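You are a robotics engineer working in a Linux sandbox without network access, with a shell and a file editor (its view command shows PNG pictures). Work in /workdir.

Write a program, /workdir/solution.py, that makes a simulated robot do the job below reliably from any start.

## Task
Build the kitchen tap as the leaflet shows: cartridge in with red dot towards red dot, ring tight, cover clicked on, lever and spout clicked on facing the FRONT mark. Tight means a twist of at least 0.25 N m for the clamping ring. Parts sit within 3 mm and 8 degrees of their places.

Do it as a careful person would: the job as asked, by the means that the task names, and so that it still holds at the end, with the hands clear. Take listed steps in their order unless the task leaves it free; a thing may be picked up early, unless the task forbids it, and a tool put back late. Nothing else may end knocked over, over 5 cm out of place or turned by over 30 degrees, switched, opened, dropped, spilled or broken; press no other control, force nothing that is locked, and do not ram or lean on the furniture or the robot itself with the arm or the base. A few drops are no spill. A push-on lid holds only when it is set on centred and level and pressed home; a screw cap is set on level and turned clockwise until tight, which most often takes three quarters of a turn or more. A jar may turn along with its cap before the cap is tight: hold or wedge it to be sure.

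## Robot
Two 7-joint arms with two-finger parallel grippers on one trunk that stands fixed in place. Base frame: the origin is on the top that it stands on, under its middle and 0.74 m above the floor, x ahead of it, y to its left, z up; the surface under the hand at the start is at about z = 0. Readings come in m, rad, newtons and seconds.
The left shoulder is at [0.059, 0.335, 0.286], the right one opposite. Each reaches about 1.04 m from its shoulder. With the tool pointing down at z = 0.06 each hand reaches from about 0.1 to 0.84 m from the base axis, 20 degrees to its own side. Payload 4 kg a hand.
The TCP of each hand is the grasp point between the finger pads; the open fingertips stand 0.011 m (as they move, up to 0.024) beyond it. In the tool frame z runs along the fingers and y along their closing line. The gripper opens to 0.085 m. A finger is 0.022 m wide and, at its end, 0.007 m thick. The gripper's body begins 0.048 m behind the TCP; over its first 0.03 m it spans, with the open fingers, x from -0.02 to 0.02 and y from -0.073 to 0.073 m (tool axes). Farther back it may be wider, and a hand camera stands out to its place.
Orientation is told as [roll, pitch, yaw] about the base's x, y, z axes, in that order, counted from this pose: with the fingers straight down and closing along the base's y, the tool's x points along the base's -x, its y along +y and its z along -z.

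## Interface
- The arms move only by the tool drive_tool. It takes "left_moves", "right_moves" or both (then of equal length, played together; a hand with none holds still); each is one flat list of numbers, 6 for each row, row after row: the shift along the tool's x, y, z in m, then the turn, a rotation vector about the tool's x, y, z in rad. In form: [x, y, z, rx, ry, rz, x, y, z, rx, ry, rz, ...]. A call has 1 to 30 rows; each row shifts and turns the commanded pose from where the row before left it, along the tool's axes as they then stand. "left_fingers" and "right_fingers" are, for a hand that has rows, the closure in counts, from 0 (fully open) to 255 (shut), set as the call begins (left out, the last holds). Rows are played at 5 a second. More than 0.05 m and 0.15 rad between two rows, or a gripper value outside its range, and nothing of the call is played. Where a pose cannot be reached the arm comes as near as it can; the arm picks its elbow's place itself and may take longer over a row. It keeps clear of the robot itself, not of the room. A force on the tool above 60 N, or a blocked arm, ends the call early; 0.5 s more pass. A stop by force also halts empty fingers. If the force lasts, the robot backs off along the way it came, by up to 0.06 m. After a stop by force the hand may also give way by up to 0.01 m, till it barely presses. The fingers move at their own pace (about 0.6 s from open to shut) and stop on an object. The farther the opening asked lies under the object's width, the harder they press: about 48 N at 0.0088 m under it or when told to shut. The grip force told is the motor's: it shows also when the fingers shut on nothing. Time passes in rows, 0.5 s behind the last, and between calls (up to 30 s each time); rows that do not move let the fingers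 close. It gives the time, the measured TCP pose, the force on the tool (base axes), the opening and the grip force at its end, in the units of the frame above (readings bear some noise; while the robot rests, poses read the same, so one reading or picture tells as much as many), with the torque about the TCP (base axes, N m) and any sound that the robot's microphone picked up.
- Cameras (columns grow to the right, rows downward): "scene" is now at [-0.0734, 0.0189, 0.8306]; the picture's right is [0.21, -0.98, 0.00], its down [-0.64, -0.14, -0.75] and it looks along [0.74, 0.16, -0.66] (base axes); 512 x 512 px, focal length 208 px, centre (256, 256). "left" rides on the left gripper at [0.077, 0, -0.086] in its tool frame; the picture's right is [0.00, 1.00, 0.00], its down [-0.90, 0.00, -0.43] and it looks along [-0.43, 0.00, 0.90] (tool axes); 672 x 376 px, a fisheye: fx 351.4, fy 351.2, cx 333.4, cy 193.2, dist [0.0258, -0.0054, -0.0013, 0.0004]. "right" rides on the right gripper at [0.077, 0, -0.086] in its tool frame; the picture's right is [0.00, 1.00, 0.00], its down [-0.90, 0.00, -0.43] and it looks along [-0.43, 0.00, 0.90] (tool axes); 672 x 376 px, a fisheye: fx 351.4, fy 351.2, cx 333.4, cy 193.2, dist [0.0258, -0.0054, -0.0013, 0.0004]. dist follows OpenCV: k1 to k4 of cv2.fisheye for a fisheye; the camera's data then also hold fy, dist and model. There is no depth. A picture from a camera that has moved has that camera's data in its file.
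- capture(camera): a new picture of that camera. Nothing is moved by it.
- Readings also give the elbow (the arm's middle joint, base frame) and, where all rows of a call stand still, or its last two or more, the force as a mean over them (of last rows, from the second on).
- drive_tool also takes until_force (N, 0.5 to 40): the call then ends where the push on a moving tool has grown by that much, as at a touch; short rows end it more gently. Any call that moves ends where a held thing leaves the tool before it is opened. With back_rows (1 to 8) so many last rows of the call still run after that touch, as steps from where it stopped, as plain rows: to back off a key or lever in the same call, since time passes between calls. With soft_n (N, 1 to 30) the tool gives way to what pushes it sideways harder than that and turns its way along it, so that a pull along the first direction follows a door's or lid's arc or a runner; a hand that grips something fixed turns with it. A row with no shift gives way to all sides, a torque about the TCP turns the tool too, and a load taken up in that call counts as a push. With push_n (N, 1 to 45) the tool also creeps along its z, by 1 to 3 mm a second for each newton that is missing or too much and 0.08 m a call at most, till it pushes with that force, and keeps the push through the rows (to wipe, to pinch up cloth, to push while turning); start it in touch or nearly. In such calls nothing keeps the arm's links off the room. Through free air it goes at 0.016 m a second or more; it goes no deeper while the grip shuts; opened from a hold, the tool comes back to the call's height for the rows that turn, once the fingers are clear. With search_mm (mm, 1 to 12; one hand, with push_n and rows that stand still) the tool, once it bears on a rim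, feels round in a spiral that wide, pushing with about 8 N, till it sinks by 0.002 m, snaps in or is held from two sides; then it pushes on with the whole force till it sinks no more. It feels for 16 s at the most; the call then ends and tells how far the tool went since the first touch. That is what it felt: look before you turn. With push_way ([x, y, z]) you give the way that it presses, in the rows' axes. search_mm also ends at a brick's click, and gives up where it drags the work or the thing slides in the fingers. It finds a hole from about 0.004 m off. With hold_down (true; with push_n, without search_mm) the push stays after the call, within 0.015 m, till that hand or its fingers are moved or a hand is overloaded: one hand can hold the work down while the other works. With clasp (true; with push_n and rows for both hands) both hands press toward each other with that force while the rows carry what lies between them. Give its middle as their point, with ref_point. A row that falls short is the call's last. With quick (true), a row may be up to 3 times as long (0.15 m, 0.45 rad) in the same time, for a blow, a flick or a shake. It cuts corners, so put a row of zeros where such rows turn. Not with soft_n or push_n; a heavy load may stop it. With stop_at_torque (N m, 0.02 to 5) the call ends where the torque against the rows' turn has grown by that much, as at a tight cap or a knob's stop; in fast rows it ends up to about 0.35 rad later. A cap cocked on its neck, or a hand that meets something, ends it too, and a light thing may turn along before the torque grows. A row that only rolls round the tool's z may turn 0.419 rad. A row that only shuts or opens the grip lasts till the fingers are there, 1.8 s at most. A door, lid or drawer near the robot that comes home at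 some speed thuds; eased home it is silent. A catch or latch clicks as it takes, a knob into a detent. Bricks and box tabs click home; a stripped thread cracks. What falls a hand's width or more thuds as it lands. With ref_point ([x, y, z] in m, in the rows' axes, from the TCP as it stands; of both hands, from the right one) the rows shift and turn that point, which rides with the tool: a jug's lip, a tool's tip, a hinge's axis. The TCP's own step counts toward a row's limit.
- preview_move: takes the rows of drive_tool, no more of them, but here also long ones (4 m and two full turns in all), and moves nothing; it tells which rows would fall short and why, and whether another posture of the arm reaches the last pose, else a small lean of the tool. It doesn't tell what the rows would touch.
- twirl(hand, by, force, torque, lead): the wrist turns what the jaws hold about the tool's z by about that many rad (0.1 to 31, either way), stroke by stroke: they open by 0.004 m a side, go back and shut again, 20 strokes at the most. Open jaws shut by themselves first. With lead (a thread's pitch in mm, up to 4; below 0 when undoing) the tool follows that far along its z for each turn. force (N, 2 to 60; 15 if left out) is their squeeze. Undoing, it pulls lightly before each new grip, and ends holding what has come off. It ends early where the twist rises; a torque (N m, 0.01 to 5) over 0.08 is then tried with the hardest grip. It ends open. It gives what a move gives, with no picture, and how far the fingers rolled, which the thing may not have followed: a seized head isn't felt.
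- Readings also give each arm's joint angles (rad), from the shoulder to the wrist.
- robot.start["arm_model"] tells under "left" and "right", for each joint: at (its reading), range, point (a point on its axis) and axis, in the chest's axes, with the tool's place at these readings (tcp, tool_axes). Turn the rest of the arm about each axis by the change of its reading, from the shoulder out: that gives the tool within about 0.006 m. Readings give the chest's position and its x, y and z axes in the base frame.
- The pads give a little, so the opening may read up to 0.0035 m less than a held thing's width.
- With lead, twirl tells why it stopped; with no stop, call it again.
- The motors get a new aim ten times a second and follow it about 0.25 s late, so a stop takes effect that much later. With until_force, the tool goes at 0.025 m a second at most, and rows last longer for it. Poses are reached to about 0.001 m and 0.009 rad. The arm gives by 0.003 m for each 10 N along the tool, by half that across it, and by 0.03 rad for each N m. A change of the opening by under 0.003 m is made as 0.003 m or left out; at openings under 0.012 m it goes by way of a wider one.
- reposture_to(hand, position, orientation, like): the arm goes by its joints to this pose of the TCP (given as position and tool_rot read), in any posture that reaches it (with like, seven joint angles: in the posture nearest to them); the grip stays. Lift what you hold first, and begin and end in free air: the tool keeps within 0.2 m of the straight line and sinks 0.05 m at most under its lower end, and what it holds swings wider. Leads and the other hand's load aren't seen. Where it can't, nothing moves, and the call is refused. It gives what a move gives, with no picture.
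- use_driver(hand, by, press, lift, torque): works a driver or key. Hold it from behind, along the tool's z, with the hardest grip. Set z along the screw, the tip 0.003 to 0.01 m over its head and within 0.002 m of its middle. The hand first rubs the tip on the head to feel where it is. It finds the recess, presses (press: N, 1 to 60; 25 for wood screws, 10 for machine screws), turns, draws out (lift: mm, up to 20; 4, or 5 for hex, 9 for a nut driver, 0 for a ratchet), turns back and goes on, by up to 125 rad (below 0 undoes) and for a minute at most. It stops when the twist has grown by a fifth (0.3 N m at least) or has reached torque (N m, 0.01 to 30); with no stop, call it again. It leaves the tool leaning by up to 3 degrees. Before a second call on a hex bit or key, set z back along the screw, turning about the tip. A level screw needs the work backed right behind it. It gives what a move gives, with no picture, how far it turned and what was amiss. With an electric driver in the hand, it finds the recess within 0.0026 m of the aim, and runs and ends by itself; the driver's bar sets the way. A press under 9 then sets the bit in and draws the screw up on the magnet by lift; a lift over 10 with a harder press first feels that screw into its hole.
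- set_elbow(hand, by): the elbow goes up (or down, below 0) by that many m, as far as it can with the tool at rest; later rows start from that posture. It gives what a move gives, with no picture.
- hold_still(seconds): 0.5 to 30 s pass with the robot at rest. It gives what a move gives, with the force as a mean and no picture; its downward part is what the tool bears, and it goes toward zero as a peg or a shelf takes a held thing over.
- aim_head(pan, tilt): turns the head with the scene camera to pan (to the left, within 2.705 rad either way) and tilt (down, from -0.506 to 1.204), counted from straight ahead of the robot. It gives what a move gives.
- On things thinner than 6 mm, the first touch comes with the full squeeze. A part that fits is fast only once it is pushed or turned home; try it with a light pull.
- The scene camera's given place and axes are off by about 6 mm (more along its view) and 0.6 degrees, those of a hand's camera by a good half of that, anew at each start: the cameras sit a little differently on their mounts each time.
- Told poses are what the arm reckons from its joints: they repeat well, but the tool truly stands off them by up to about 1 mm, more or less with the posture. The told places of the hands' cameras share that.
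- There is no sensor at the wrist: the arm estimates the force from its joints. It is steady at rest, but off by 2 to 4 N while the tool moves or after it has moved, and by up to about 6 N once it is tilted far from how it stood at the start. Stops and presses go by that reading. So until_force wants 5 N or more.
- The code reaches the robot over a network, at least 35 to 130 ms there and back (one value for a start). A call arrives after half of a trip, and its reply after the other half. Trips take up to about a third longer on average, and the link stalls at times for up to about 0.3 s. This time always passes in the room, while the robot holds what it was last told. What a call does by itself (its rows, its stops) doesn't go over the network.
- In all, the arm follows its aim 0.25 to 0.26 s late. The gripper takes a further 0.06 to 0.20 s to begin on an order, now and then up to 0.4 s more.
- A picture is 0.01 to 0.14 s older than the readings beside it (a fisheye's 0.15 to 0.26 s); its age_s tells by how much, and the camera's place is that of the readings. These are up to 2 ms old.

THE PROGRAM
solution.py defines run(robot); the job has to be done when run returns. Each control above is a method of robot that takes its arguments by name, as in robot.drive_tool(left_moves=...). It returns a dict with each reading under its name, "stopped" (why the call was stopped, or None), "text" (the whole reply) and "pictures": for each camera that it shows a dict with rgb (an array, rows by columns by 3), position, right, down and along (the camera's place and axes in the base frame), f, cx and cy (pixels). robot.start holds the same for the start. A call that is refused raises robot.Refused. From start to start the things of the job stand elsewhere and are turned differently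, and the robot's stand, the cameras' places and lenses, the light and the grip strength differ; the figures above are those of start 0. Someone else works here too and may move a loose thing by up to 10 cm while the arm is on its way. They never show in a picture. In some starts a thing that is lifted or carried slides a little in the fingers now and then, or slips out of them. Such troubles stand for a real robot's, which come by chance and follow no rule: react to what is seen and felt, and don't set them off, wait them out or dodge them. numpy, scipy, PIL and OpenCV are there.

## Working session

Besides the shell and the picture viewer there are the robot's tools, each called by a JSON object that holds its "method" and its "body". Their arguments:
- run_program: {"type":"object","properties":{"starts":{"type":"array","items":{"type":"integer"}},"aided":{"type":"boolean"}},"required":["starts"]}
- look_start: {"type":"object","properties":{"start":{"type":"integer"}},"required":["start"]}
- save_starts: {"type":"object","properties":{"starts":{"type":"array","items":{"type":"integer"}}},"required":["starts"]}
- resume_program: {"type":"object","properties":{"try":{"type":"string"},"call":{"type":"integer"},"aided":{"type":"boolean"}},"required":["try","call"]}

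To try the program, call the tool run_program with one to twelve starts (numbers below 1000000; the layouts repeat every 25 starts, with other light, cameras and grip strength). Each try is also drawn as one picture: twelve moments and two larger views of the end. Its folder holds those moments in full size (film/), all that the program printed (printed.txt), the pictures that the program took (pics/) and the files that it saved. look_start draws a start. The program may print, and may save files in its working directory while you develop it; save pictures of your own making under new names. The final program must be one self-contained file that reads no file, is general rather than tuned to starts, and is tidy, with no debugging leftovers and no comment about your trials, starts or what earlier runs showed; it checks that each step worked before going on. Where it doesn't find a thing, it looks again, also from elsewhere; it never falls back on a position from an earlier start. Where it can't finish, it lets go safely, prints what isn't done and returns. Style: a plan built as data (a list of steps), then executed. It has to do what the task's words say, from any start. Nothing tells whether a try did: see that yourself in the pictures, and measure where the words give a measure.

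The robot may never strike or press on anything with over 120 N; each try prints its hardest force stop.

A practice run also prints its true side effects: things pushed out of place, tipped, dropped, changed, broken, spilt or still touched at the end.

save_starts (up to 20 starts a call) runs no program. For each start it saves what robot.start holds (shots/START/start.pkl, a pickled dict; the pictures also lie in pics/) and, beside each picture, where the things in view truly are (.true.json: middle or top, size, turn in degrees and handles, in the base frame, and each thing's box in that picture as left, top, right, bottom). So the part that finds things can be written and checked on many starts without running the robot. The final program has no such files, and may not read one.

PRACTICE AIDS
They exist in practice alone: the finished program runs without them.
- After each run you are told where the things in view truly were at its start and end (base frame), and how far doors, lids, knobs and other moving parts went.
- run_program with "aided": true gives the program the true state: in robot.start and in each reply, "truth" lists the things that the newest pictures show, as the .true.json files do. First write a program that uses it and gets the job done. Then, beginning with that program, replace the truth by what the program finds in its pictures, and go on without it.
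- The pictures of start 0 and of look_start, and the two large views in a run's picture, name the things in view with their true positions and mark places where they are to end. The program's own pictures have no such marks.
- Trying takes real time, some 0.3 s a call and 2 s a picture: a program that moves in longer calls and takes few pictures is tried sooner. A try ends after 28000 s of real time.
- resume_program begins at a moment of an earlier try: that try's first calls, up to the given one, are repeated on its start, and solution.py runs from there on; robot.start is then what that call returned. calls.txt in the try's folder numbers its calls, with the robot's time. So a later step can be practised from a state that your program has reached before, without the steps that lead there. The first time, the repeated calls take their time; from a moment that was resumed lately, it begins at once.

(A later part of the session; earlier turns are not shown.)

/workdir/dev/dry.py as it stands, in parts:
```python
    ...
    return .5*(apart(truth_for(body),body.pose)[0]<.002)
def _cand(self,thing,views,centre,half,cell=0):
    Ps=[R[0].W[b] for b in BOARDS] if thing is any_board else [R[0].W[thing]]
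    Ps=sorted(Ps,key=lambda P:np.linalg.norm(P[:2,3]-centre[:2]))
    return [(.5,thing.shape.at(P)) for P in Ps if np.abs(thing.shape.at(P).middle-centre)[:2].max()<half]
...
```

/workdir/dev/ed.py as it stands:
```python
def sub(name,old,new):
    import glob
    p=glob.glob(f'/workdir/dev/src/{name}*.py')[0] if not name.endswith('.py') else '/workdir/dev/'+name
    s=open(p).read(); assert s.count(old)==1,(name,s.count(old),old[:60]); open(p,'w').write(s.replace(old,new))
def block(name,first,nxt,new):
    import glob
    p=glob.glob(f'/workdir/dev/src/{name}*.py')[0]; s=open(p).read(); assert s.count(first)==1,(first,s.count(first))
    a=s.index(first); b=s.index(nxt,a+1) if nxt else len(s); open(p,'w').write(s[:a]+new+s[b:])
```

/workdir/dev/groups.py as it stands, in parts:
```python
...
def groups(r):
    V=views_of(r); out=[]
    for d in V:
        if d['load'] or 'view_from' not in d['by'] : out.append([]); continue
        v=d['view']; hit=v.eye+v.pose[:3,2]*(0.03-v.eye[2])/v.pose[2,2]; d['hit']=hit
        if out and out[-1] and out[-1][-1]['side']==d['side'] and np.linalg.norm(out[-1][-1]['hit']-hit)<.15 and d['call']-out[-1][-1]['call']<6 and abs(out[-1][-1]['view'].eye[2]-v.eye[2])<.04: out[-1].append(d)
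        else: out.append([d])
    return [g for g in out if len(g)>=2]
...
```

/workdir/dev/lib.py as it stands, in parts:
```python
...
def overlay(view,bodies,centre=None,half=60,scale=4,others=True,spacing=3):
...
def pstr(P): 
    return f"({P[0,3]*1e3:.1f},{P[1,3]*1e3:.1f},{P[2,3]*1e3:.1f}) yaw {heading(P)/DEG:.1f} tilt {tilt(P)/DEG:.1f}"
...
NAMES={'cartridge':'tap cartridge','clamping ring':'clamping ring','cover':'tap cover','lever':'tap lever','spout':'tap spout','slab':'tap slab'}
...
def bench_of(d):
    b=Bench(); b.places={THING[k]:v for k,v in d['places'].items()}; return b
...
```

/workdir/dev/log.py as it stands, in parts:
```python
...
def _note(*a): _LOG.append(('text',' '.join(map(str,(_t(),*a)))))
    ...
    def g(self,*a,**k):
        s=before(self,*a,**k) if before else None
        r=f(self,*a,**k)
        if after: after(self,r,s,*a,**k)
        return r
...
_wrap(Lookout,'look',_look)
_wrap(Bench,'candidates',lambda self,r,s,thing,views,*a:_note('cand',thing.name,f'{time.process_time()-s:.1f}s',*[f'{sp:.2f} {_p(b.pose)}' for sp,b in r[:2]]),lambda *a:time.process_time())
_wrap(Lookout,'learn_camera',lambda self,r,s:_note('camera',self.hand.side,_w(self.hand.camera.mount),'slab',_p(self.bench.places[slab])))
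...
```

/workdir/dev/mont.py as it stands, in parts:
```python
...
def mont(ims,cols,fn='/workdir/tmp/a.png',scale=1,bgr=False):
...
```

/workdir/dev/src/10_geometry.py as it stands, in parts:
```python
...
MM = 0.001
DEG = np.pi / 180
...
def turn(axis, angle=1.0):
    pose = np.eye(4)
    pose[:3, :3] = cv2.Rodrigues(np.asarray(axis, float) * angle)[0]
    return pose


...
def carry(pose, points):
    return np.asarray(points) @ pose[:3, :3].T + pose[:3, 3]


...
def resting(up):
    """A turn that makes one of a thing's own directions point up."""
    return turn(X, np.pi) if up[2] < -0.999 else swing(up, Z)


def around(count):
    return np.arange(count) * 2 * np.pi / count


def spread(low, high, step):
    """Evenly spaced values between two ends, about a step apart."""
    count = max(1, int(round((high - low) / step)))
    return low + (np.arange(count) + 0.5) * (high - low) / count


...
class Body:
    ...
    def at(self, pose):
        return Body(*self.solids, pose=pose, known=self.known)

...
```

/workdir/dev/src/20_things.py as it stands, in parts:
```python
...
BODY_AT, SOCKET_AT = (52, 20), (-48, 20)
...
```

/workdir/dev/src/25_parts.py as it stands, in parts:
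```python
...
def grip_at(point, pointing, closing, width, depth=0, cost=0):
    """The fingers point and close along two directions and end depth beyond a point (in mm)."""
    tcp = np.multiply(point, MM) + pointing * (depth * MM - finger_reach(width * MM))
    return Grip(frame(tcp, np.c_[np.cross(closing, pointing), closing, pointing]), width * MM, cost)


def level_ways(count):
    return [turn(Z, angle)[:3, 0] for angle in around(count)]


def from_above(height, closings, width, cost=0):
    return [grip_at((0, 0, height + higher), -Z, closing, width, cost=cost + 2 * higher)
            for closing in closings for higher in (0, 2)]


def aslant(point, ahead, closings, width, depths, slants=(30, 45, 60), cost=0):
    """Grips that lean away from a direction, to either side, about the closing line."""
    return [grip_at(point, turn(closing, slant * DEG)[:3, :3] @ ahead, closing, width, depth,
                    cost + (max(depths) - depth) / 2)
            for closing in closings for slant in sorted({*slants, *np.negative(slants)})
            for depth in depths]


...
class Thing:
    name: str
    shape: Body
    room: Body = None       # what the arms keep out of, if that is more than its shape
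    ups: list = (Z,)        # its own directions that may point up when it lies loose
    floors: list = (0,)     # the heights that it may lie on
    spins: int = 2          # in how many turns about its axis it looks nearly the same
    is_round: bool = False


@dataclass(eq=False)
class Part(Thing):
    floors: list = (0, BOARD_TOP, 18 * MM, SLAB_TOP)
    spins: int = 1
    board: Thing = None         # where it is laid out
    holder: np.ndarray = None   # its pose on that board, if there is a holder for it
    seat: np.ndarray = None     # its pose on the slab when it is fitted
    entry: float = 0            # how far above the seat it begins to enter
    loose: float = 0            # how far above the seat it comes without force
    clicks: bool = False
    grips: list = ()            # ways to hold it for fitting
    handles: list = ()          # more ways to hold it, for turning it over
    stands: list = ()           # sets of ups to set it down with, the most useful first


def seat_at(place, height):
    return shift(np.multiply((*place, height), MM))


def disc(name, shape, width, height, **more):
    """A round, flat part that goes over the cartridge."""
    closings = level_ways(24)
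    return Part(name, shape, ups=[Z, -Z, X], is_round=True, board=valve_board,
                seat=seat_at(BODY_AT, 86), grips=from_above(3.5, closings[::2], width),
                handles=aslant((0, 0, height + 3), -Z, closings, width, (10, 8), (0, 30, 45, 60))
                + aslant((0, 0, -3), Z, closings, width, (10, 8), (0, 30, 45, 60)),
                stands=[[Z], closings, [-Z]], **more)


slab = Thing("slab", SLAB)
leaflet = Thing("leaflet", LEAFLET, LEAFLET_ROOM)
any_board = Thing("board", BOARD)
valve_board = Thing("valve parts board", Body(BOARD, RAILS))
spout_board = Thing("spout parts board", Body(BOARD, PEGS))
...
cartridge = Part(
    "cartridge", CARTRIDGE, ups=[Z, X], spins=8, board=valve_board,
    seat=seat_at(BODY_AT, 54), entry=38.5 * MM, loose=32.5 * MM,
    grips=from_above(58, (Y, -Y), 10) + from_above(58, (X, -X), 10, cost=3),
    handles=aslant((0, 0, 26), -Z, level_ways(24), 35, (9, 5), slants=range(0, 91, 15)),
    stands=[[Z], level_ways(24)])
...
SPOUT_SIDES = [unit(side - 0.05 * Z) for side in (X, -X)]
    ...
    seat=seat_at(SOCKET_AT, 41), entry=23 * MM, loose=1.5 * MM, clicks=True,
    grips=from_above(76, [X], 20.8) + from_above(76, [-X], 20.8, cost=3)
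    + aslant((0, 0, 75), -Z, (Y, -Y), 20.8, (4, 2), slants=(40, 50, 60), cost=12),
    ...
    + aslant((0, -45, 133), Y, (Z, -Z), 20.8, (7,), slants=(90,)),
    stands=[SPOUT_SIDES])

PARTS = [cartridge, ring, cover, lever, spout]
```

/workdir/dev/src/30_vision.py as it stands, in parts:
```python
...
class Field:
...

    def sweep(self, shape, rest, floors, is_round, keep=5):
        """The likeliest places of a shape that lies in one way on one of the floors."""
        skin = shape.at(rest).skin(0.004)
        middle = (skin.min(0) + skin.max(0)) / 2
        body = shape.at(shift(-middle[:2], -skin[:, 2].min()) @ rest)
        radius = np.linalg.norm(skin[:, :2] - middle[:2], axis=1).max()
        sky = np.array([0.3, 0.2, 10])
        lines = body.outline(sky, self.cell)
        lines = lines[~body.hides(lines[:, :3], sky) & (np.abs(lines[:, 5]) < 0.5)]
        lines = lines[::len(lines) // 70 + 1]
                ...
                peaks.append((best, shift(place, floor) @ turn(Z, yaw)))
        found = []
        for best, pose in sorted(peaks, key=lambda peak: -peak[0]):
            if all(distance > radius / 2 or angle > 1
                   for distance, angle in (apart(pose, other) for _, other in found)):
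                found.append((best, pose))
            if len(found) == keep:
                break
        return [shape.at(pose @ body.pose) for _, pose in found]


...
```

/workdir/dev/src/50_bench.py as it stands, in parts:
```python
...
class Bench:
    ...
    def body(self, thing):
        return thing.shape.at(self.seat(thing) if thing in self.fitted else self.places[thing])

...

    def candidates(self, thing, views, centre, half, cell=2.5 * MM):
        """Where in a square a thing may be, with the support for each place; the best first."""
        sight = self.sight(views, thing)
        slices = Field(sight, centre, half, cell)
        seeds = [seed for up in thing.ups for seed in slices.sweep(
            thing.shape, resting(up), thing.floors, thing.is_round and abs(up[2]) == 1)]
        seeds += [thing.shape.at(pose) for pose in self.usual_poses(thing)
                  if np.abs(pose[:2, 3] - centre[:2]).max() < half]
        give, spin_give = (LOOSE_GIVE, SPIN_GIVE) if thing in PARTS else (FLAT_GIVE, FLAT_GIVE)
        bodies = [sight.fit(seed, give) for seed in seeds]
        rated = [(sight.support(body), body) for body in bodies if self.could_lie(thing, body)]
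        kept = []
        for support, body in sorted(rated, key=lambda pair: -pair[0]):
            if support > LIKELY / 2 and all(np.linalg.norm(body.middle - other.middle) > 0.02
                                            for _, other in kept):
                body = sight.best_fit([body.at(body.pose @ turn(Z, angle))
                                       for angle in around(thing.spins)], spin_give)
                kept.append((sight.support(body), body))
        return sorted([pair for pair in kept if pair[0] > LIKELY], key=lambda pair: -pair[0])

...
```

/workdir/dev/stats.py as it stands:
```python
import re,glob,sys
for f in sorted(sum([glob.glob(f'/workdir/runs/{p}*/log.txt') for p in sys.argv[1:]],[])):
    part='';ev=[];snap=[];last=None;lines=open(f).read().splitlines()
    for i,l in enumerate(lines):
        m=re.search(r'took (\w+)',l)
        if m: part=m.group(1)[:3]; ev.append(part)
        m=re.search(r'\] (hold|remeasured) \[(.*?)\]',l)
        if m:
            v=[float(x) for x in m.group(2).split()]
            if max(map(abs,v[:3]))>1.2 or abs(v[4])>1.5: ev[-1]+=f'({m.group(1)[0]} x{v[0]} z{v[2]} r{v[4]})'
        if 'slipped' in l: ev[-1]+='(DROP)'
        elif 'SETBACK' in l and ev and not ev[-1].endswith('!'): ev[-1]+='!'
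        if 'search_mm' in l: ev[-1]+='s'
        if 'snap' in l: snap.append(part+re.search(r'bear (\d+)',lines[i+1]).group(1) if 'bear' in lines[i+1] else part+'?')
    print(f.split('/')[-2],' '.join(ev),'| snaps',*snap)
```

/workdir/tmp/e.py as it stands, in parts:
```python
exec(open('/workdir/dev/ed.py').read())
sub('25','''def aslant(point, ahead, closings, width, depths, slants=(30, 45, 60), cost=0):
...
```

```bash
cd /workdir
cp -r dev/src dev/src_028; python - <<'E'
exec(open('/workdir/dev/ed.py').read())
# ---- parts
sub('25','''    handles: list = ()          # more ways to hold it, for turning it over
''','''    firm_grips: list = ()       # ways to hold it for pushing it home, if those won't do
    handles: list = ()          # more ways to hold it, for turning it over
''')
sub('25','''    is_round: bool = False


@dataclass''','''    is_round: bool = False

    @functools.cached_property
    def leaning_ups(self):
        """The directions that may point up when it has come to lie against something."""
        tilts = spread(0, np.pi, 11 * DEG)
        ways = [(turn(Z, azimuth) @ turn(Y, angle))[:3, 2] for angle in tilts
                for azimuth in around(1 if self.is_round else int(30 * np.sin(angle)) + 1)]
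        return [way for way in ways if self.is_round or max(np.dot(self.ups, way)) > np.cos(36 * DEG)]


@dataclass''')
block('25','def disc(','slab = Thing','''def disc(name, shape, width, height, **more):
    """A round, flat part that goes over the cartridge. Set down steeply, it topples upright."""
    closings, slants = level_ways(24), (0, 30, 47, 73)
    steep = [Z * np.cos(60 * DEG) + way * np.sin(60 * DEG) for way in closings]
    return Part(name, shape, ups=[Z, -Z, X], is_round=True, board=valve_board,
                seat=seat_at(BODY_AT, 86), grips=from_above(3.5, closings[::2], width),
                handles=aslant((0, 0, height / 2), -Z, closings, width, (4, 0), slants)
                + aslant((0, 0, height / 2), Z, closings, width, (4, 0), slants)
                + aslant((0, 0, height + 3), -Z, closings, width, (10,), slants)
                + aslant((0, 0, -3), Z, closings, width, (10,), slants),
                stands=[[Z], steep, [-Z]], **more)


''')
block('25','''    grips=from_above(76, [X], 20.8)''','''    stands=[SPOUT_SIDES]''','''    grips=[grip_at((0, -40, 133), -Z, X, 20.8, 15), grip_at((0, -40, 133), -Z, -X, 20.8, 15, cost=6)]
    + aslant((0, 0, 85), -Z, (Y, -Y), 20.8, (4, 2), slants=(40, 50, 60), cost=12),
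    firm_grips=from_above(76, [X], 20.8) + from_above(76, [-X], 20.8, cost=3),
    handles=[grip for height in (95, 65)
             for grip in aslant((0, 0, height), -Z, (Y, -Y), 20.8, (7,), slants=(70, 90, 110))]
    + [grip for out in (45, 80)
       for grip in aslant((0, -out, 133), Y, (Z, -Z), 20.8, (7,), slants=(70, 90, 110))],
''')
# ---- vision
sub('30','''    def sweep(self, shape, rest, floors, is_round, keep=5):
        """The likeliest places of a shape that lies in one way on one of the floors."""''','''    def sweep(self, shape, rest, floors, is_round, keep):
        """The likeliest places, with their scores, of a shape that lies in one way on a floor."""''')
sub('30','''        return [shape.at(pose @ body.pose) for _, pose in found]''','''        return [(best, shape.at(pose @ body.pose)) for best, pose in found]''')
# ---- bench
sub('50','''    def candidates(self, thing, views, centre, half, cell=2.5 * MM):''','''    def candidates(self, thing, views, centre, half, cell=2.5 * MM, leaning=False):''')
sub('50','''        seeds = [seed for up in thing.ups for seed in slices.sweep(
            thing.shape, resting(up), thing.floors, thing.is_round and abs(up[2]) == 1)]
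''','''        ups = thing.leaning_ups if leaning else thing.ups
        peaks = [peak for up in ups for peak in slices.sweep(
            thing.shape, resting(up), thing.floors, thing.is_round and abs(up[2]) == 1, 2 if leaning else 5)]
        seeds = [seed for _, seed in sorted(peaks, key=lambda peak: -peak[0])[:30]]
''')
sub('log.py',"lambda self,r,s,thing,views,*a:_note('cand',thing.name,","lambda self,r,s,thing,views,*a,**k:_note('cand',thing.name,*k,")
sub('log.py',"lambda *a:time.process_time())","lambda *a,**k:time.process_time())")
sub('dry.py','def _cand(self,thing,views,centre,half,cell=0):','def _cand(self,thing,views,centre,half,cell=0,leaning=False):')
E
cat > tmp/v.py <<'E'
exec(open('/workdir/dev/groups.py').read().split("if __name__")[0])
print([len(p.leaning_ups) for p in PARTS])
ims=[]
for r,call,p in (('028_start54',495,spout),('021_start30',None,spout),('022_start55',568,spout)):
    G=groups(r); 
    if call is None: g=[g for g in G if len(g)==3 and g[-1]['truth']['tap spout']['tilt']>15][0]
    else: g=[g for g in G if g[-1]['call']==call][0]
    d=g[-1]; b=bench_of(d); b.places.pop(p,None); views=[x['view'] for x in g]; centre=np.mean([x['hit'] for x in g],0); t=d['truth'][NAMES[p.name]]
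    print(r,d['call'],t['centre'],t['yaw'],t['tilt'])
    for cell in (3.5,):
        t0=time.time(); C=b.candidates(p,views,centre,.2,cell*MM,leaning=True); print(cell,f'{time.time()-t0:.0f}s',*[f'{s:.2f} {pstr(x.pose)} {carry(x.pose,(0,-.062,.074))*1e3}' for s,x in C[:3]],sep='\n   ')
    ims+=[overlay(v,[x for _,x in C[:1]],np.array(t['centre']),half=110,scale=2) for v in views]
mont(ims,3)
E
OMP_NUM_THREADS=1 python tmp/v.py
```

```text
[53, 16, 16, 147, 81]
028_start54 495 [0.502, -0.06, 0.057] 64.0 50
3.5
   31sTraceback (most recent call last):
  File "/workdir/tmp/v.py", line 6, in <module>
    if call is None: g=[g for g in G if len(g)==3 and g[-1]['truth']['tap spout']['tilt']>15][0]
                       ~~~~~~~~~~~~~~~~~~~~~~~~~~~~~~~~~~~~~~~~~~~~~~~~~~~~~~~~~~~~~~~~~~~~~~^^^
IndexError: list index out of range
```

View /workdir/tmp/a.png

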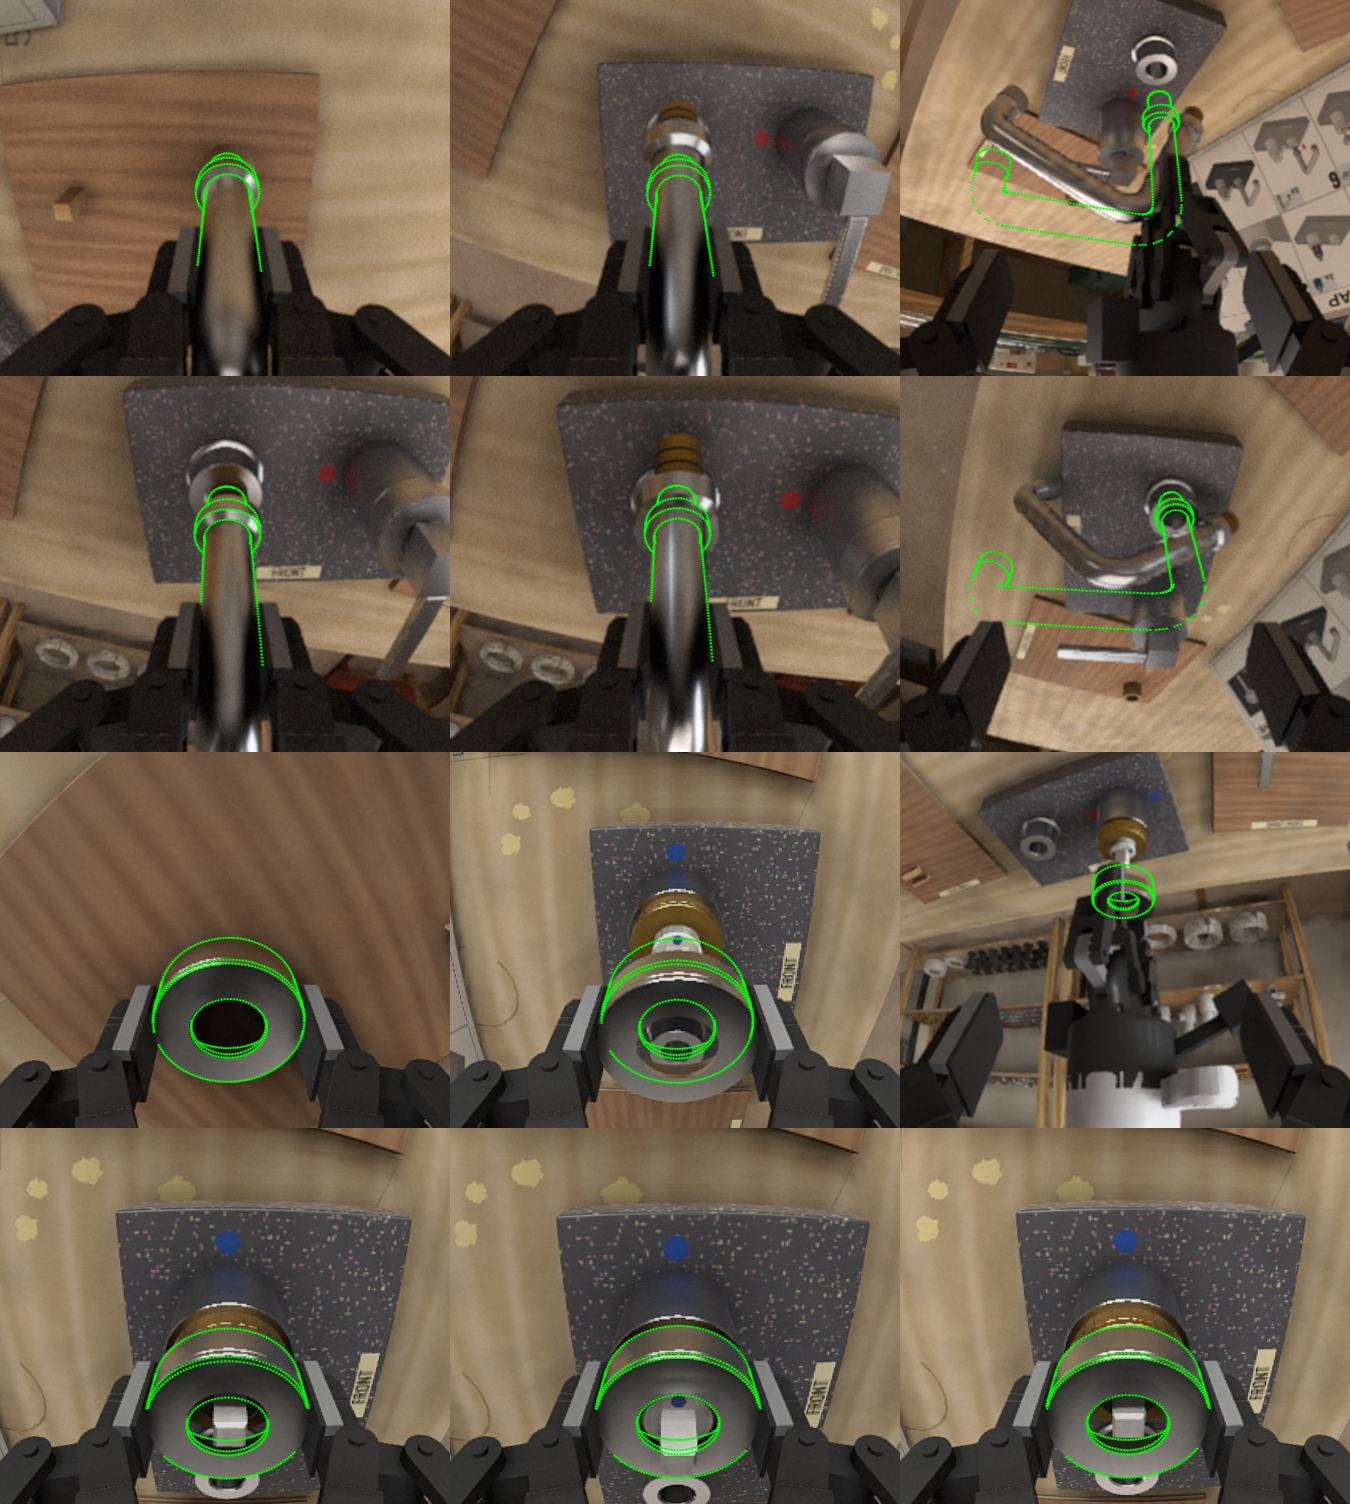

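```bash
cd /workdir/dev/src; wc -l *.py; cat 10_geometry.py 20_things.py 25_parts.py
```

```text
  337 10_geometry.py
   87 20_things.py
  131 25_parts.py
  358 30_vision.py
  363 40_motion.py
  127 50_bench.py
  196 60_lookout.py
  350 70_fitter.py
   74 80_plan.py
 2023 total
"""Builds the kitchen tap: cartridge, clamping ring, cover, lever and spout.

Every thing is described by a few solids. The same description serves to find the thing in
pictures, to keep the arms clear of it and to plan how to hold it. PLAN lists the steps.
Lengths are in metres, angles in radians; a pose is a 4 x 4 matrix.
"""
import functools
import itertools
from dataclasses import dataclass, field
from typing import Callable

import cv2
import numpy as np
from scipy.optimize import least_squares
from scipy.spatial.transform import Rotation

MM = 0.001
DEG = np.pi / 180
X, Y, Z = np.eye(3)


class Setback(Exception):
    """Something did not go as intended; the step may be tried again."""


# ---------------------------------------------------------------------------- poses

def unit(vectors):
    return vectors / (np.linalg.norm(vectors, axis=-1, keepdims=True) + 1e-12)


def shift(*offset):
    pose = np.eye(4)
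    pose[:3, 3] = np.hstack(offset)
    return pose


def turn(axis, angle=1.0):
    pose = np.eye(4)
    pose[:3, :3] = cv2.Rodrigues(np.asarray(axis, float) * angle)[0]
    return pose


def frame(position, axes):
    pose = shift(position)
    pose[:3, :3] = axes[:3, :3]
    return pose


def inverse(pose):
    return frame(-pose[:3, 3] @ pose[:3, :3], pose.T)


def carry(pose, points):
    return np.asarray(points) @ pose[:3, :3].T + pose[:3, 3]


def twist(pose):
    """The shift and the rotation vector of a pose, as six numbers."""
    return np.r_[pose[:3, 3], Rotation.from_matrix(pose[:3, :3]).as_rotvec()]


def untwist(numbers):
    return shift(numbers[:3]) @ turn(numbers[3:])


def apart(first, second):
    """Distance and angle between two poses."""
    step = twist(inverse(first) @ second)
    return np.linalg.norm(step[:3]), np.linalg.norm(step[3:])


def tilt(pose):
    return np.arccos(np.clip(pose[2, 2], -1, 1))


def heading(pose):
    return np.arctan2(pose[1, 0] - pose[0, 1], pose[0, 0] + pose[1, 1])


def bearing(way):
    return np.arctan2(way[1], way[0])


def swing(source, target):
    """The least turn that takes one direction into another."""
    axis = np.cross(source, target)
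    return turn(unit(axis), np.arctan2(np.linalg.norm(axis), np.dot(source, target)))


def resting(up):
    """A turn that makes one of a thing's own directions point up."""
    return turn(X, np.pi) if up[2] < -0.999 else swing(up, Z)


def around(count):
    return np.arange(count) * 2 * np.pi / count


def spread(low, high, step):
    """Evenly spaced values between two ends, about a step apart."""
    count = max(1, int(round((high - low) / step)))
    return low + (np.arange(count) + 0.5) * (high - low) / count


def grid(*values):
    return np.stack(np.meshgrid(*values, indexing="ij"), -1).reshape(-1, len(values))


# ---------------------------------------------------------------------------- solids
# A solid tells its distance from points and whether it hides points from an eye. It also gives
# points on its skin, and its creases and silhouette as lines: a point and a direction per row.

GRAZE = 0.15 * MM
CREASE_STEP = 0.25 * MM
NO_LINES = np.empty((0, 6))


def span_between(low, high, start, way):
    """The part of a ray, as multiples of way, that lies between two bounds."""
    way = np.where(np.abs(way) < 1e-9, 1e-9, way)
    first, second = (low - start) / way, (high - start) / way
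    return np.minimum(first, second), np.maximum(first, second)


class Box:
    def __init__(self, x, y, z, colour=None):
        self.low, self.high = np.array([x, y, z], float).T * MM
        self.colour = colour

    def distance(self, points):
        beyond = np.maximum(self.low - points, points - self.high)
        return np.linalg.norm(np.maximum(beyond, 0), axis=-1) + np.minimum(beyond.max(-1), 0)

    def hides(self, points, eye):
        enter, leave = span_between(self.low + GRAZE, self.high - GRAZE, points, eye - points)
        solid = (self.high - self.low).min() > 2 * GRAZE
        return solid & (np.maximum(enter.max(-1), 0) < np.minimum(leave.min(-1), 1))

    def sides(self, free, step):
        return grid(*[spread(low, high, step) if axis in free else (low, high)
                      for axis, (low, high) in enumerate(zip(self.low, self.high))])

    def skin(self, step):
        return np.vstack([self.sides(free, step) for free in ((0, 1), (0, 2), (1, 2))])

    def corners(self):
        return grid(*zip(self.low, self.high))

    def creases(self):
        lines = []
        for axis, way in enumerate(np.eye(3)):
            points = self.sides([axis], CREASE_STEP)
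            points = points[np.lexsort(np.delete(points, axis, 1).T)]
            lines.append(np.c_[points, np.tile(way, (len(points), 1))])
        return np.vstack(lines)

    def silhouette(self, eye, step):
        return NO_LINES


class Tube:
    """An upright cylinder, hollow if it has a bore."""

    def __init__(self, radius, z, colour=None, bore=0, at=(0, 0)):
        self.radius, self.bore, self.colour = radius * MM, bore * MM, colour
        self.low, self.high = np.array(z, float) * MM
        self.at = np.array(at, float) * MM
        self.walls = [self.radius, self.bore] if bore else [self.radius]

    def distance(self, points):
        out = np.linalg.norm(points[..., :2] - self.at, axis=-1)
        across = np.maximum(out - self.radius, self.bore - out if self.bore else -1)
        along = np.maximum(self.low - points[..., 2], points[..., 2] - self.high)
        return (np.hypot(np.maximum(across, 0), np.maximum(along, 0))
                + np.minimum(np.maximum(across, along), 0))

    def hides(self, points, eye):
        way = eye - points
        enter, leave = span_between(self.low + GRAZE, self.high - GRAZE, points[:, 2], way[:, 2])
        start, flat = points[:, :2] - self.at, way[:, :2]
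        speed = (flat ** 2).sum(1) + 1e-15
        nearest = -(start * flat).sum(1) / speed
        miss = ((start + nearest[:, None] * flat) ** 2).sum(1)
        half = np.sqrt(np.maximum((self.radius - GRAZE) ** 2 - miss, 0) / speed)
        enter = np.maximum(np.maximum(enter, nearest - half), 0)
        leave = np.minimum(np.minimum(leave, nearest + half), 1)
        widest = miss + speed * np.maximum((enter - nearest) ** 2, (leave - nearest) ** 2)
        solid = self.high - self.low > 2 * GRAZE
        return solid & (enter < leave) & (widest > (self.bore + GRAZE) ** 2)

    def rings(self, radius, heights, step):
        height, angle = grid(heights, around(max(6, int(2 * np.pi * radius / step)))).T
        cos, sin = np.cos(angle), np.sin(angle)
        return np.c_[self.at + radius * np.c_[cos, sin], height, -sin, cos, 0 * cos]

    def skin(self, step):
        walls = [self.rings(radius, spread(self.low, self.high, step), step)
                 for radius in self.walls]
        ends = [self.rings(radius, (self.low, self.high), step)
                for radius in spread(self.bore, self.radius, step)]
        return np.vstack(walls + ends)[:, :3]

    def creases(self):
        return np.vstack([self.rings(radius, (self.low, self.high), CREASE_STEP)
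                          for radius in self.walls])

    def silhouette(self, eye, step):
        towards = eye[:2] - self.at
        if np.linalg.norm(towards) < 1.2 * self.radius or self.high - self.low < step:
            return NO_LINES
        aside = np.arccos(self.radius / np.linalg.norm(towards)) * np.array([-1, 1])
        angle, height = grid(np.arctan2(towards[1], towards[0]) + aside,
                             spread(self.low, self.high, step)).T
        return np.c_[self.at + self.radius * np.c_[np.cos(angle), np.sin(angle)], height,
                     np.tile(Z, (len(height), 1))]


class Pipe:
    """A round bar along a path of straight pieces."""

    def __init__(self, radius, path, colour=None):
        self.radius, self.path, self.colour = radius * MM, np.array(path, float) * MM, colour

    def core(self, step):
        pieces = np.diff(self.path, axis=0)
        ends = np.r_[0, np.cumsum(np.linalg.norm(pieces, axis=1))]
        marks = spread(0, ends[-1], step)
        piece = np.searchsorted(ends, marks) - 1
        ways = unit(pieces)[piece]
        return self.path[piece] + ways * (marks - ends[piece])[:, None], ways

    def distance(self, points):
        offset, pieces = points[..., None, :] - self.path[:-1], np.diff(self.path, axis=0)
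        part = np.clip((offset * pieces).sum(-1) / (pieces ** 2).sum(-1), 0, 1)
        return np.linalg.norm(offset - part[..., None] * pieces, axis=-1).min(-1) - self.radius

    def hides(self, points, eye):
        core = self.core(self.radius / 2)[0][1:-1] - eye
        ways, length = unit(points - eye), np.linalg.norm(points - eye, axis=1)
        along = ways @ core.T
        nearest = np.clip(along, 0, length[:, None])
        miss = (core ** 2).sum(1) - 2 * along * nearest + nearest ** 2
        return miss.min(1) < (0.95 * self.radius) ** 2

    def skin(self, step):
        core, ways = self.core(step)
        first = unit(np.cross(ways, (1, 0.01, 0.02)))
        second = np.cross(ways, first)
        return np.vstack([core + self.radius * (first * np.cos(angle) + second * np.sin(angle))
                          for angle in around(max(6, int(2 * np.pi * self.radius / step)))])

    def creases(self):
        return NO_LINES

    def silhouette(self, eye, step):
        core, ways = self.core(step)
        towards = eye - core
        towards -= ways * (towards * ways).sum(1, keepdims=True)
        lean = np.minimum(self.radius / (np.linalg.norm(towards, axis=1, keepdims=True) + 1e-9), 1)
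        aside = np.cross(ways, unit(towards)) * np.sqrt(1 - lean ** 2)
        lines = [np.c_[core + self.radius * (unit(towards) * lean + side * aside), ways]
                 for side in (-1, 1)]
        return np.vstack(lines)[np.tile(lean[:, 0] < 0.8, 2)]


class Body:
    """Solids that hold together, at a pose. A body can be a solid of another body."""

    def __init__(self, *solids, pose=np.eye(4), known=None):
        self.solids, self.pose, self.back = solids, pose, inverse(pose)
        self.known = {} if known is None else known

    def at(self, pose):
        return Body(*self.solids, pose=pose, known=self.known)

    def recall(self, key, work):
            self.known[key] = work()

    @property
    def middle(self):
        return carry(self.pose, self.recall("middle", lambda: self.at(np.eye(4)).skin(0.01).mean(0)))

    def lines(self, local):
        return np.c_[carry(self.pose, local[:, :3]), local[:, 3:] @ self.pose[:3, :3].T]

    def distance(self, points):
        points = carry(self.back, points)
        return np.min([solid.distance(points) for solid in self.solids], axis=0)

    def hides(self, points, eye):
        points, eye = carry(self.back, points), carry(self.back, eye)
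        return np.any([solid.hides(points, eye) for solid in self.solids], axis=0)

    def skin(self, step):
        return carry(self.pose, self.recall(
            step, lambda: np.vstack([solid.skin(step) for solid in self.solids])))

    def creases(self, every=1):
        return self.lines(self.recall("creases", self.true_creases)[::every])

    def true_creases(self):
        """The solids' creases, without those where two solids join flush."""
        lines = np.vstack([solid.creases() for solid in self.solids])
        first = unit(np.cross(lines[:, 3:], np.where(np.abs(lines[:, 5:]) > 0.9, X, Z)))
        second = np.cross(lines[:, 3:], first)
        local = self.at(np.eye(4))
        filled = sum(local.distance(lines[:, :3] + GRAZE / 3 * (a * first + b * second)) < 0
                     for a, b in itertools.product((-1, 1), repeat=2))
        return lines[filled % 2 == 1]

    def silhouette(self, eye, step):
        eye = carry(self.back, eye)
        return self.lines(np.vstack([solid.silhouette(eye, step) for solid in self.solids]))

    def outline(self, eye, step):
        return np.vstack([self.creases(max(1, round(step / CREASE_STEP))),
                          self.silhouette(eye, step)])

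    def patches(self, step):
        """Pairs of a colour's name and the points on the skin that bear it."""
        own = [patch for solid in self.solids for patch in (
            solid.patches(step) if isinstance(solid, Body) else [(solid.colour, solid.skin(step))])]
        return [(colour, carry(self.pose, points)) for colour, points in own if colour]

    def nearness(self, points, within):
        """Like distance, but saves the work for points farther off than asked."""
        def bounds():
            skin = self.at(np.eye(4)).skin(0.01) / MM
            return Box(*zip(skin.min(0) - 2, skin.max(0) + 2))
        distance = self.recall("bounds", bounds).distance(carry(self.back, points))
        near = distance < within
        if near.any():
            distance[near] = self.distance(points[near])
        return distance


# ---------------------------------------------------------------------------- the things
# Sizes of solids are in millimetres. On the slab, x runs from the socket to the tap's body and
# -y points to the FRONT mark. A part's origin is the middle of its foot, with z up when fitted.

SLAB_TOP, BOARD_TOP = 36 * MM, 9 * MM
STONE_TINT = np.array([1.0, 0.98, 1.02])
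BODY_AT, SOCKET_AT = (52, 20), (-48, 20)

SLAB = Body(
    Box((-104.8, 104.8), (-74.8, 74.8), (0, 34.7), "dark"),
    Box((-25.1, 25.1), (-70.1, -57.9), (35.8, 36), "label"),
    Tube(5.9, (35.8, 36), "red", at=(16, 20)),
    Tube(5.9, (35.8, 36), "blue", at=(88, 20)),
    Tube(25.9, (34, 85.2), at=BODY_AT, bore=18.2),
    Tube(19.7, (85, 93.5), "brass", at=BODY_AT, bore=18.2),
    Tube(23, (34, 39.8), at=SOCKET_AT),
    Tube(19.85, (41.9, 65.6), at=SOCKET_AT, bore=11.3))

BOARD = Body(
    Box((-95, 95), (-125, 125), (0, 8.5), "teak"),
    Box((-45, 45), (-121.5, -110), (8.8, 9), "label"))
RAILS = Body(Box((-62, -22), (-54, -42), (9, 18)), Box((-62, -22), (-73, -67), (9, 18)))
PEGS = Body(Box((-50, -40), (50, 60), (9, 35)), Tube(15, (9, 35), at=(45, 70), bore=11))
BOARD_ROOM = Body(Box((-95, 95), (-125, 125), (0, 160)))

PAGE = shift(0, -0.095, 0.003) @ turn(X, 62 * DEG)
LEAFLET = Body(Box((-210, 210), (-96, 96), (0, 3), "grey"),
               Body(Box((-210, 210), (0, 297), (-2, 0), "grey"), pose=PAGE))
LEAFLET_ROOM = Body(Box((-228, 228), (-112, 112), (0, 12)),
                    Body(Box((-228, 228), (-10, 312), (-70, 18)), pose=PAGE))

CARTRIDGE = Body(
    Tube(17.5, (1.2, 41.8), "blue"),
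    Tube(12, (41.8, 52.9), "grey"),
    Tube(11.2, (52, 53.8)),
    Box((-5, 5), (-5, 5), (53.8, 70.4), "grey"),
    Box((-4.05, 4.05), (-4.05, 4.05), (70, 71.8)),
    Tube(2.25, (53.85, 53.95), "red", at=(-8.4, 0)),
    Tube(2.25, (53.85, 53.95), "blue", at=(8.4, 0)),
    Tube(2, (-5, 2), at=(-9, -8)),
    Tube(2, (-5, 2), at=(9, -8)))

RING = Body(Tube(23, (0.2, 11), "brass", bore=20), Tube(22.55, (10.2, 13.8), "brass", bore=12.6))
COVER = Body(Tube(25.95, (0, 16.3), "grey", bore=24.1), Tube(25.5, (16, 17.9), "grey", bore=12.75))

LEVER = Body(
    Box((-13.1, 13.1), (-13.1, 13.1), (0, 23.1), "grey"),
    Box((-5.6, 5.6), (-88.5, -14.5), (16, 23), "grey"),
    Box((-7, 7), (-90, -12), (17, 21.4)),
    Box((-5.3, 5.3), (-5.3, 5.3), (-0.2, -0.1)))

QUARTER = np.linspace(0, np.pi / 2, 6)
SPOUT = Body(
    Tube(8.8, (2.2, 4.5)),
    Tube(9.9, (4, 26), "brass"),
    Tube(15, (25.2, 33.7)),
    Tube(10.6, (33, 35.2)),
    Pipe(10.4, [(0, 0, 35)]
         + [(0, -24.2 + 24.2 * np.cos(a), 108.8 + 24.2 * np.sin(a)) for a in QUARTER]
         + [(0, -112.2 - 12.5 * np.sin(a), 120.5 + 12.5 * np.cos(a)) for a in QUARTER]
         + [(0, -124.7, 108.3)], "grey"),
    Tube(11.15, (98.6, 108.3), at=(0, -124.7)))


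def finger_reach(gap):
    """How far the fingertips stand beyond the TCP at an opening."""
    return np.sqrt(0.05715 ** 2 - (gap / 2 - 0.0052) ** 2) - 0.0323


def gripper(gap):
    """The hand in the tool's frame."""
    tip, half = finger_reach(gap) / MM, gap / 2 / MM
    fingers = [Box(x, sorted(side * np.array(y)), z) for side in (-1, 1) for x, y, z in (
        ((-11, 11), (half, half + 8), (tip - 37.5, tip)),
        ((-13, 13), (half + 1, half + 14), (tip - 44, tip - 19)),
        ((-20, 20), (half * 0.7, half + 27), (-60, tip - 40)),
        ((-20, 20), (0, 63 + half * 0.28), (-90, -52)))]
    return Body(*fingers, Box((-20, 20), (-40, 40), (-100, -48)))


WRIST = Body(
    Tube(38, (-150, -85)),
    Tube(47, (-330, -150)),
    Box((20, 101), (-18, 18), (-135, -81)),
    Box((30, 84), (-50, 50), (-175, -130)))


# ---------------------------------------------------------------------------- parts and grips

@dataclass(eq=False)
class Grip:
    """A way to hold a part: the tool's pose in the part's frame and the part's width there."""
    tool: np.ndarray
    width: float
    cost: float = 0


def grip_at(point, pointing, closing, width, depth=0, cost=0):
    """The fingers point and close along two directions and end depth beyond a point (in mm)."""
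    tcp = np.multiply(point, MM) + pointing * (depth * MM - finger_reach(width * MM))
    return Grip(frame(tcp, np.c_[np.cross(closing, pointing), closing, pointing]), width * MM, cost)


def level_ways(count):
    return [turn(Z, angle)[:3, 0] for angle in around(count)]


def from_above(height, closings, width, cost=0):
    return [grip_at((0, 0, height + higher), -Z, closing, width, cost=cost + 2 * higher)
            for closing in closings for higher in (0, 2)]


def aslant(point, ahead, closings, width, depths, slants=(30, 45, 60), cost=0):
    """Grips that lean away from a direction, to either side, about the closing line."""
    return [grip_at(point, turn(closing, slant * DEG)[:3, :3] @ ahead, closing, width, depth,
                    cost + (max(depths) - depth) / 2)
            for closing in closings for slant in sorted({*slants, *np.negative(slants)})
            for depth in depths]


@dataclass(eq=False)
class Thing:
    name: str
    shape: Body
    room: Body = None       # what the arms keep out of, if that is more than its shape
    ups: list = (Z,)        # its own directions that may point up when it lies loose
    floors: list = (0,)     # the heights that it may lie on
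    spins: int = 2          # in how many turns about its axis it looks nearly the same
    is_round: bool = False

    def leaning_ups(self):
        """The directions that may point up when it has come to lie against something."""
        tilts = spread(0, np.pi, 11 * DEG)
        ways = [(turn(Z, azimuth) @ turn(Y, angle))[:3, 2] for angle in tilts
                for azimuth in around(1 if self.is_round else int(30 * np.sin(angle)) + 1)]
        return [way for way in ways if self.is_round or max(np.dot(self.ups, way)) > np.cos(36 * DEG)]


@dataclass(eq=False)
class Part(Thing):
    floors: list = (0, BOARD_TOP, 18 * MM, SLAB_TOP)
    spins: int = 1
    board: Thing = None         # where it is laid out
    holder: np.ndarray = None   # its pose on that board, if there is a holder for it
    seat: np.ndarray = None     # its pose on the slab when it is fitted
    entry: float = 0            # how far above the seat it begins to enter
    loose: float = 0            # how far above the seat it comes without force
    clicks: bool = False
    grips: list = ()            # ways to hold it for fitting
    firm_grips: list = ()       # ways to hold it for pushing it home, if those won't do
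    handles: list = ()          # more ways to hold it, for turning it over
    stands: list = ()           # sets of ups to set it down with, the most useful first


def seat_at(place, height):
    return shift(np.multiply((*place, height), MM))


def disc(name, shape, width, height, **more):
    """A round, flat part that goes over the cartridge. Set down steeply, it topples upright."""
    closings, slants = level_ways(24), (0, 30, 47, 73)
    steep = [Z * np.cos(60 * DEG) + way * np.sin(60 * DEG) for way in closings]
    return Part(name, shape, ups=[Z, -Z, X], is_round=True, board=valve_board,
                seat=seat_at(BODY_AT, 86), grips=from_above(3.5, closings[::2], width),
                handles=aslant((0, 0, height / 2), -Z, closings, width, (4, 0), slants)
                + aslant((0, 0, height / 2), Z, closings, width, (4, 0), slants)
                + aslant((0, 0, height + 3), -Z, closings, width, (10,), slants)
                + aslant((0, 0, -3), Z, closings, width, (10,), slants),
                stands=[[Z], steep, [-Z]], **more)


slab = Thing("slab", SLAB)
leaflet = Thing("leaflet", LEAFLET, LEAFLET_ROOM)
any_board = Thing("board", BOARD)
valve_board = Thing("valve parts board", Body(BOARD, RAILS))
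spout_board = Thing("spout parts board", Body(BOARD, PEGS))
BOARDS = [valve_board, spout_board]

cartridge = Part(
    "cartridge", CARTRIDGE, ups=[Z, X], spins=8, board=valve_board,
    seat=seat_at(BODY_AT, 54), entry=38.5 * MM, loose=32.5 * MM,
    grips=from_above(58, (Y, -Y), 10) + from_above(58, (X, -X), 10, cost=3),
    handles=aslant((0, 0, 26), -Z, level_ways(24), 35, (9, 5), slants=range(0, 91, 15)),
    stands=[[Z], level_ways(24)])

ring = disc("clamping ring", RING, 46, 13.8, entry=11.8 * MM, loose=5 * MM)
cover = disc("cover", COVER, 51.9, 17.9, entry=13.8 * MM, loose=1.5 * MM, clicks=True)

lever = Part(
    "lever", LEVER, ups=[Z, unit(Z + 0.22 * Y), -Z, X, -X, -Y], board=spout_board,
    holder=shift(-0.045, 0.055, 0.018),
    seat=seat_at(BODY_AT, 109), entry=17 * MM, loose=2 * MM, clicks=True,
    grips=from_above(6, [X], 26) + from_above(6, [-X], 26, cost=3),
    handles=aslant((0, 0, 11.5), -Z, (X, -X), 26, (6, 3), slants=range(30, 181, 15))
    + aslant((0, 0, 11.5), Y, (Z, -Z), 23, (6, 3), slants=range(30, 121, 15))
    + [grip for out in (30, 45, 60)
       for grip in aslant((0, -out, 19.5), -Z, (X, -X), 14, (7, 2), (0, 180), cost=6)
       + aslant((0, -out, 19.5), Y, (Z, -Z), 7, (7,), (90,), cost=6)],
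    stands=[[Z], [-Y], [-Z, X, -X]])

SPOUT_SIDES = [unit(side - 0.05 * Z) for side in (X, -X)]
spout = Part(
    "spout", SPOUT, ups=[Z, *SPOUT_SIDES], board=spout_board,
    holder=shift(0.045, 0.07, 0.009) @ turn(X, 3 * DEG),
    seat=seat_at(SOCKET_AT, 41), entry=23 * MM, loose=1.5 * MM, clicks=True,
    grips=[grip_at((0, -40, 133), -Z, X, 20.8, 15), grip_at((0, -40, 133), -Z, -X, 20.8, 15, cost=6)]
    + aslant((0, 0, 85), -Z, (Y, -Y), 20.8, (4, 2), slants=(40, 50, 60), cost=12),
    firm_grips=from_above(76, [X], 20.8) + from_above(76, [-X], 20.8, cost=3),
    handles=[grip for height in (95, 65)
             for grip in aslant((0, 0, height), -Z, (Y, -Y), 20.8, (7,), slants=(70, 90, 110))]
    + [grip for out in (45, 80)
       for grip in aslant((0, -out, 133), Y, (Z, -Z), 20.8, (7,), slants=(70, 90, 110))],
    stands=[SPOUT_SIDES])

PARTS = [cartridge, ring, cover, lever, spout]
```

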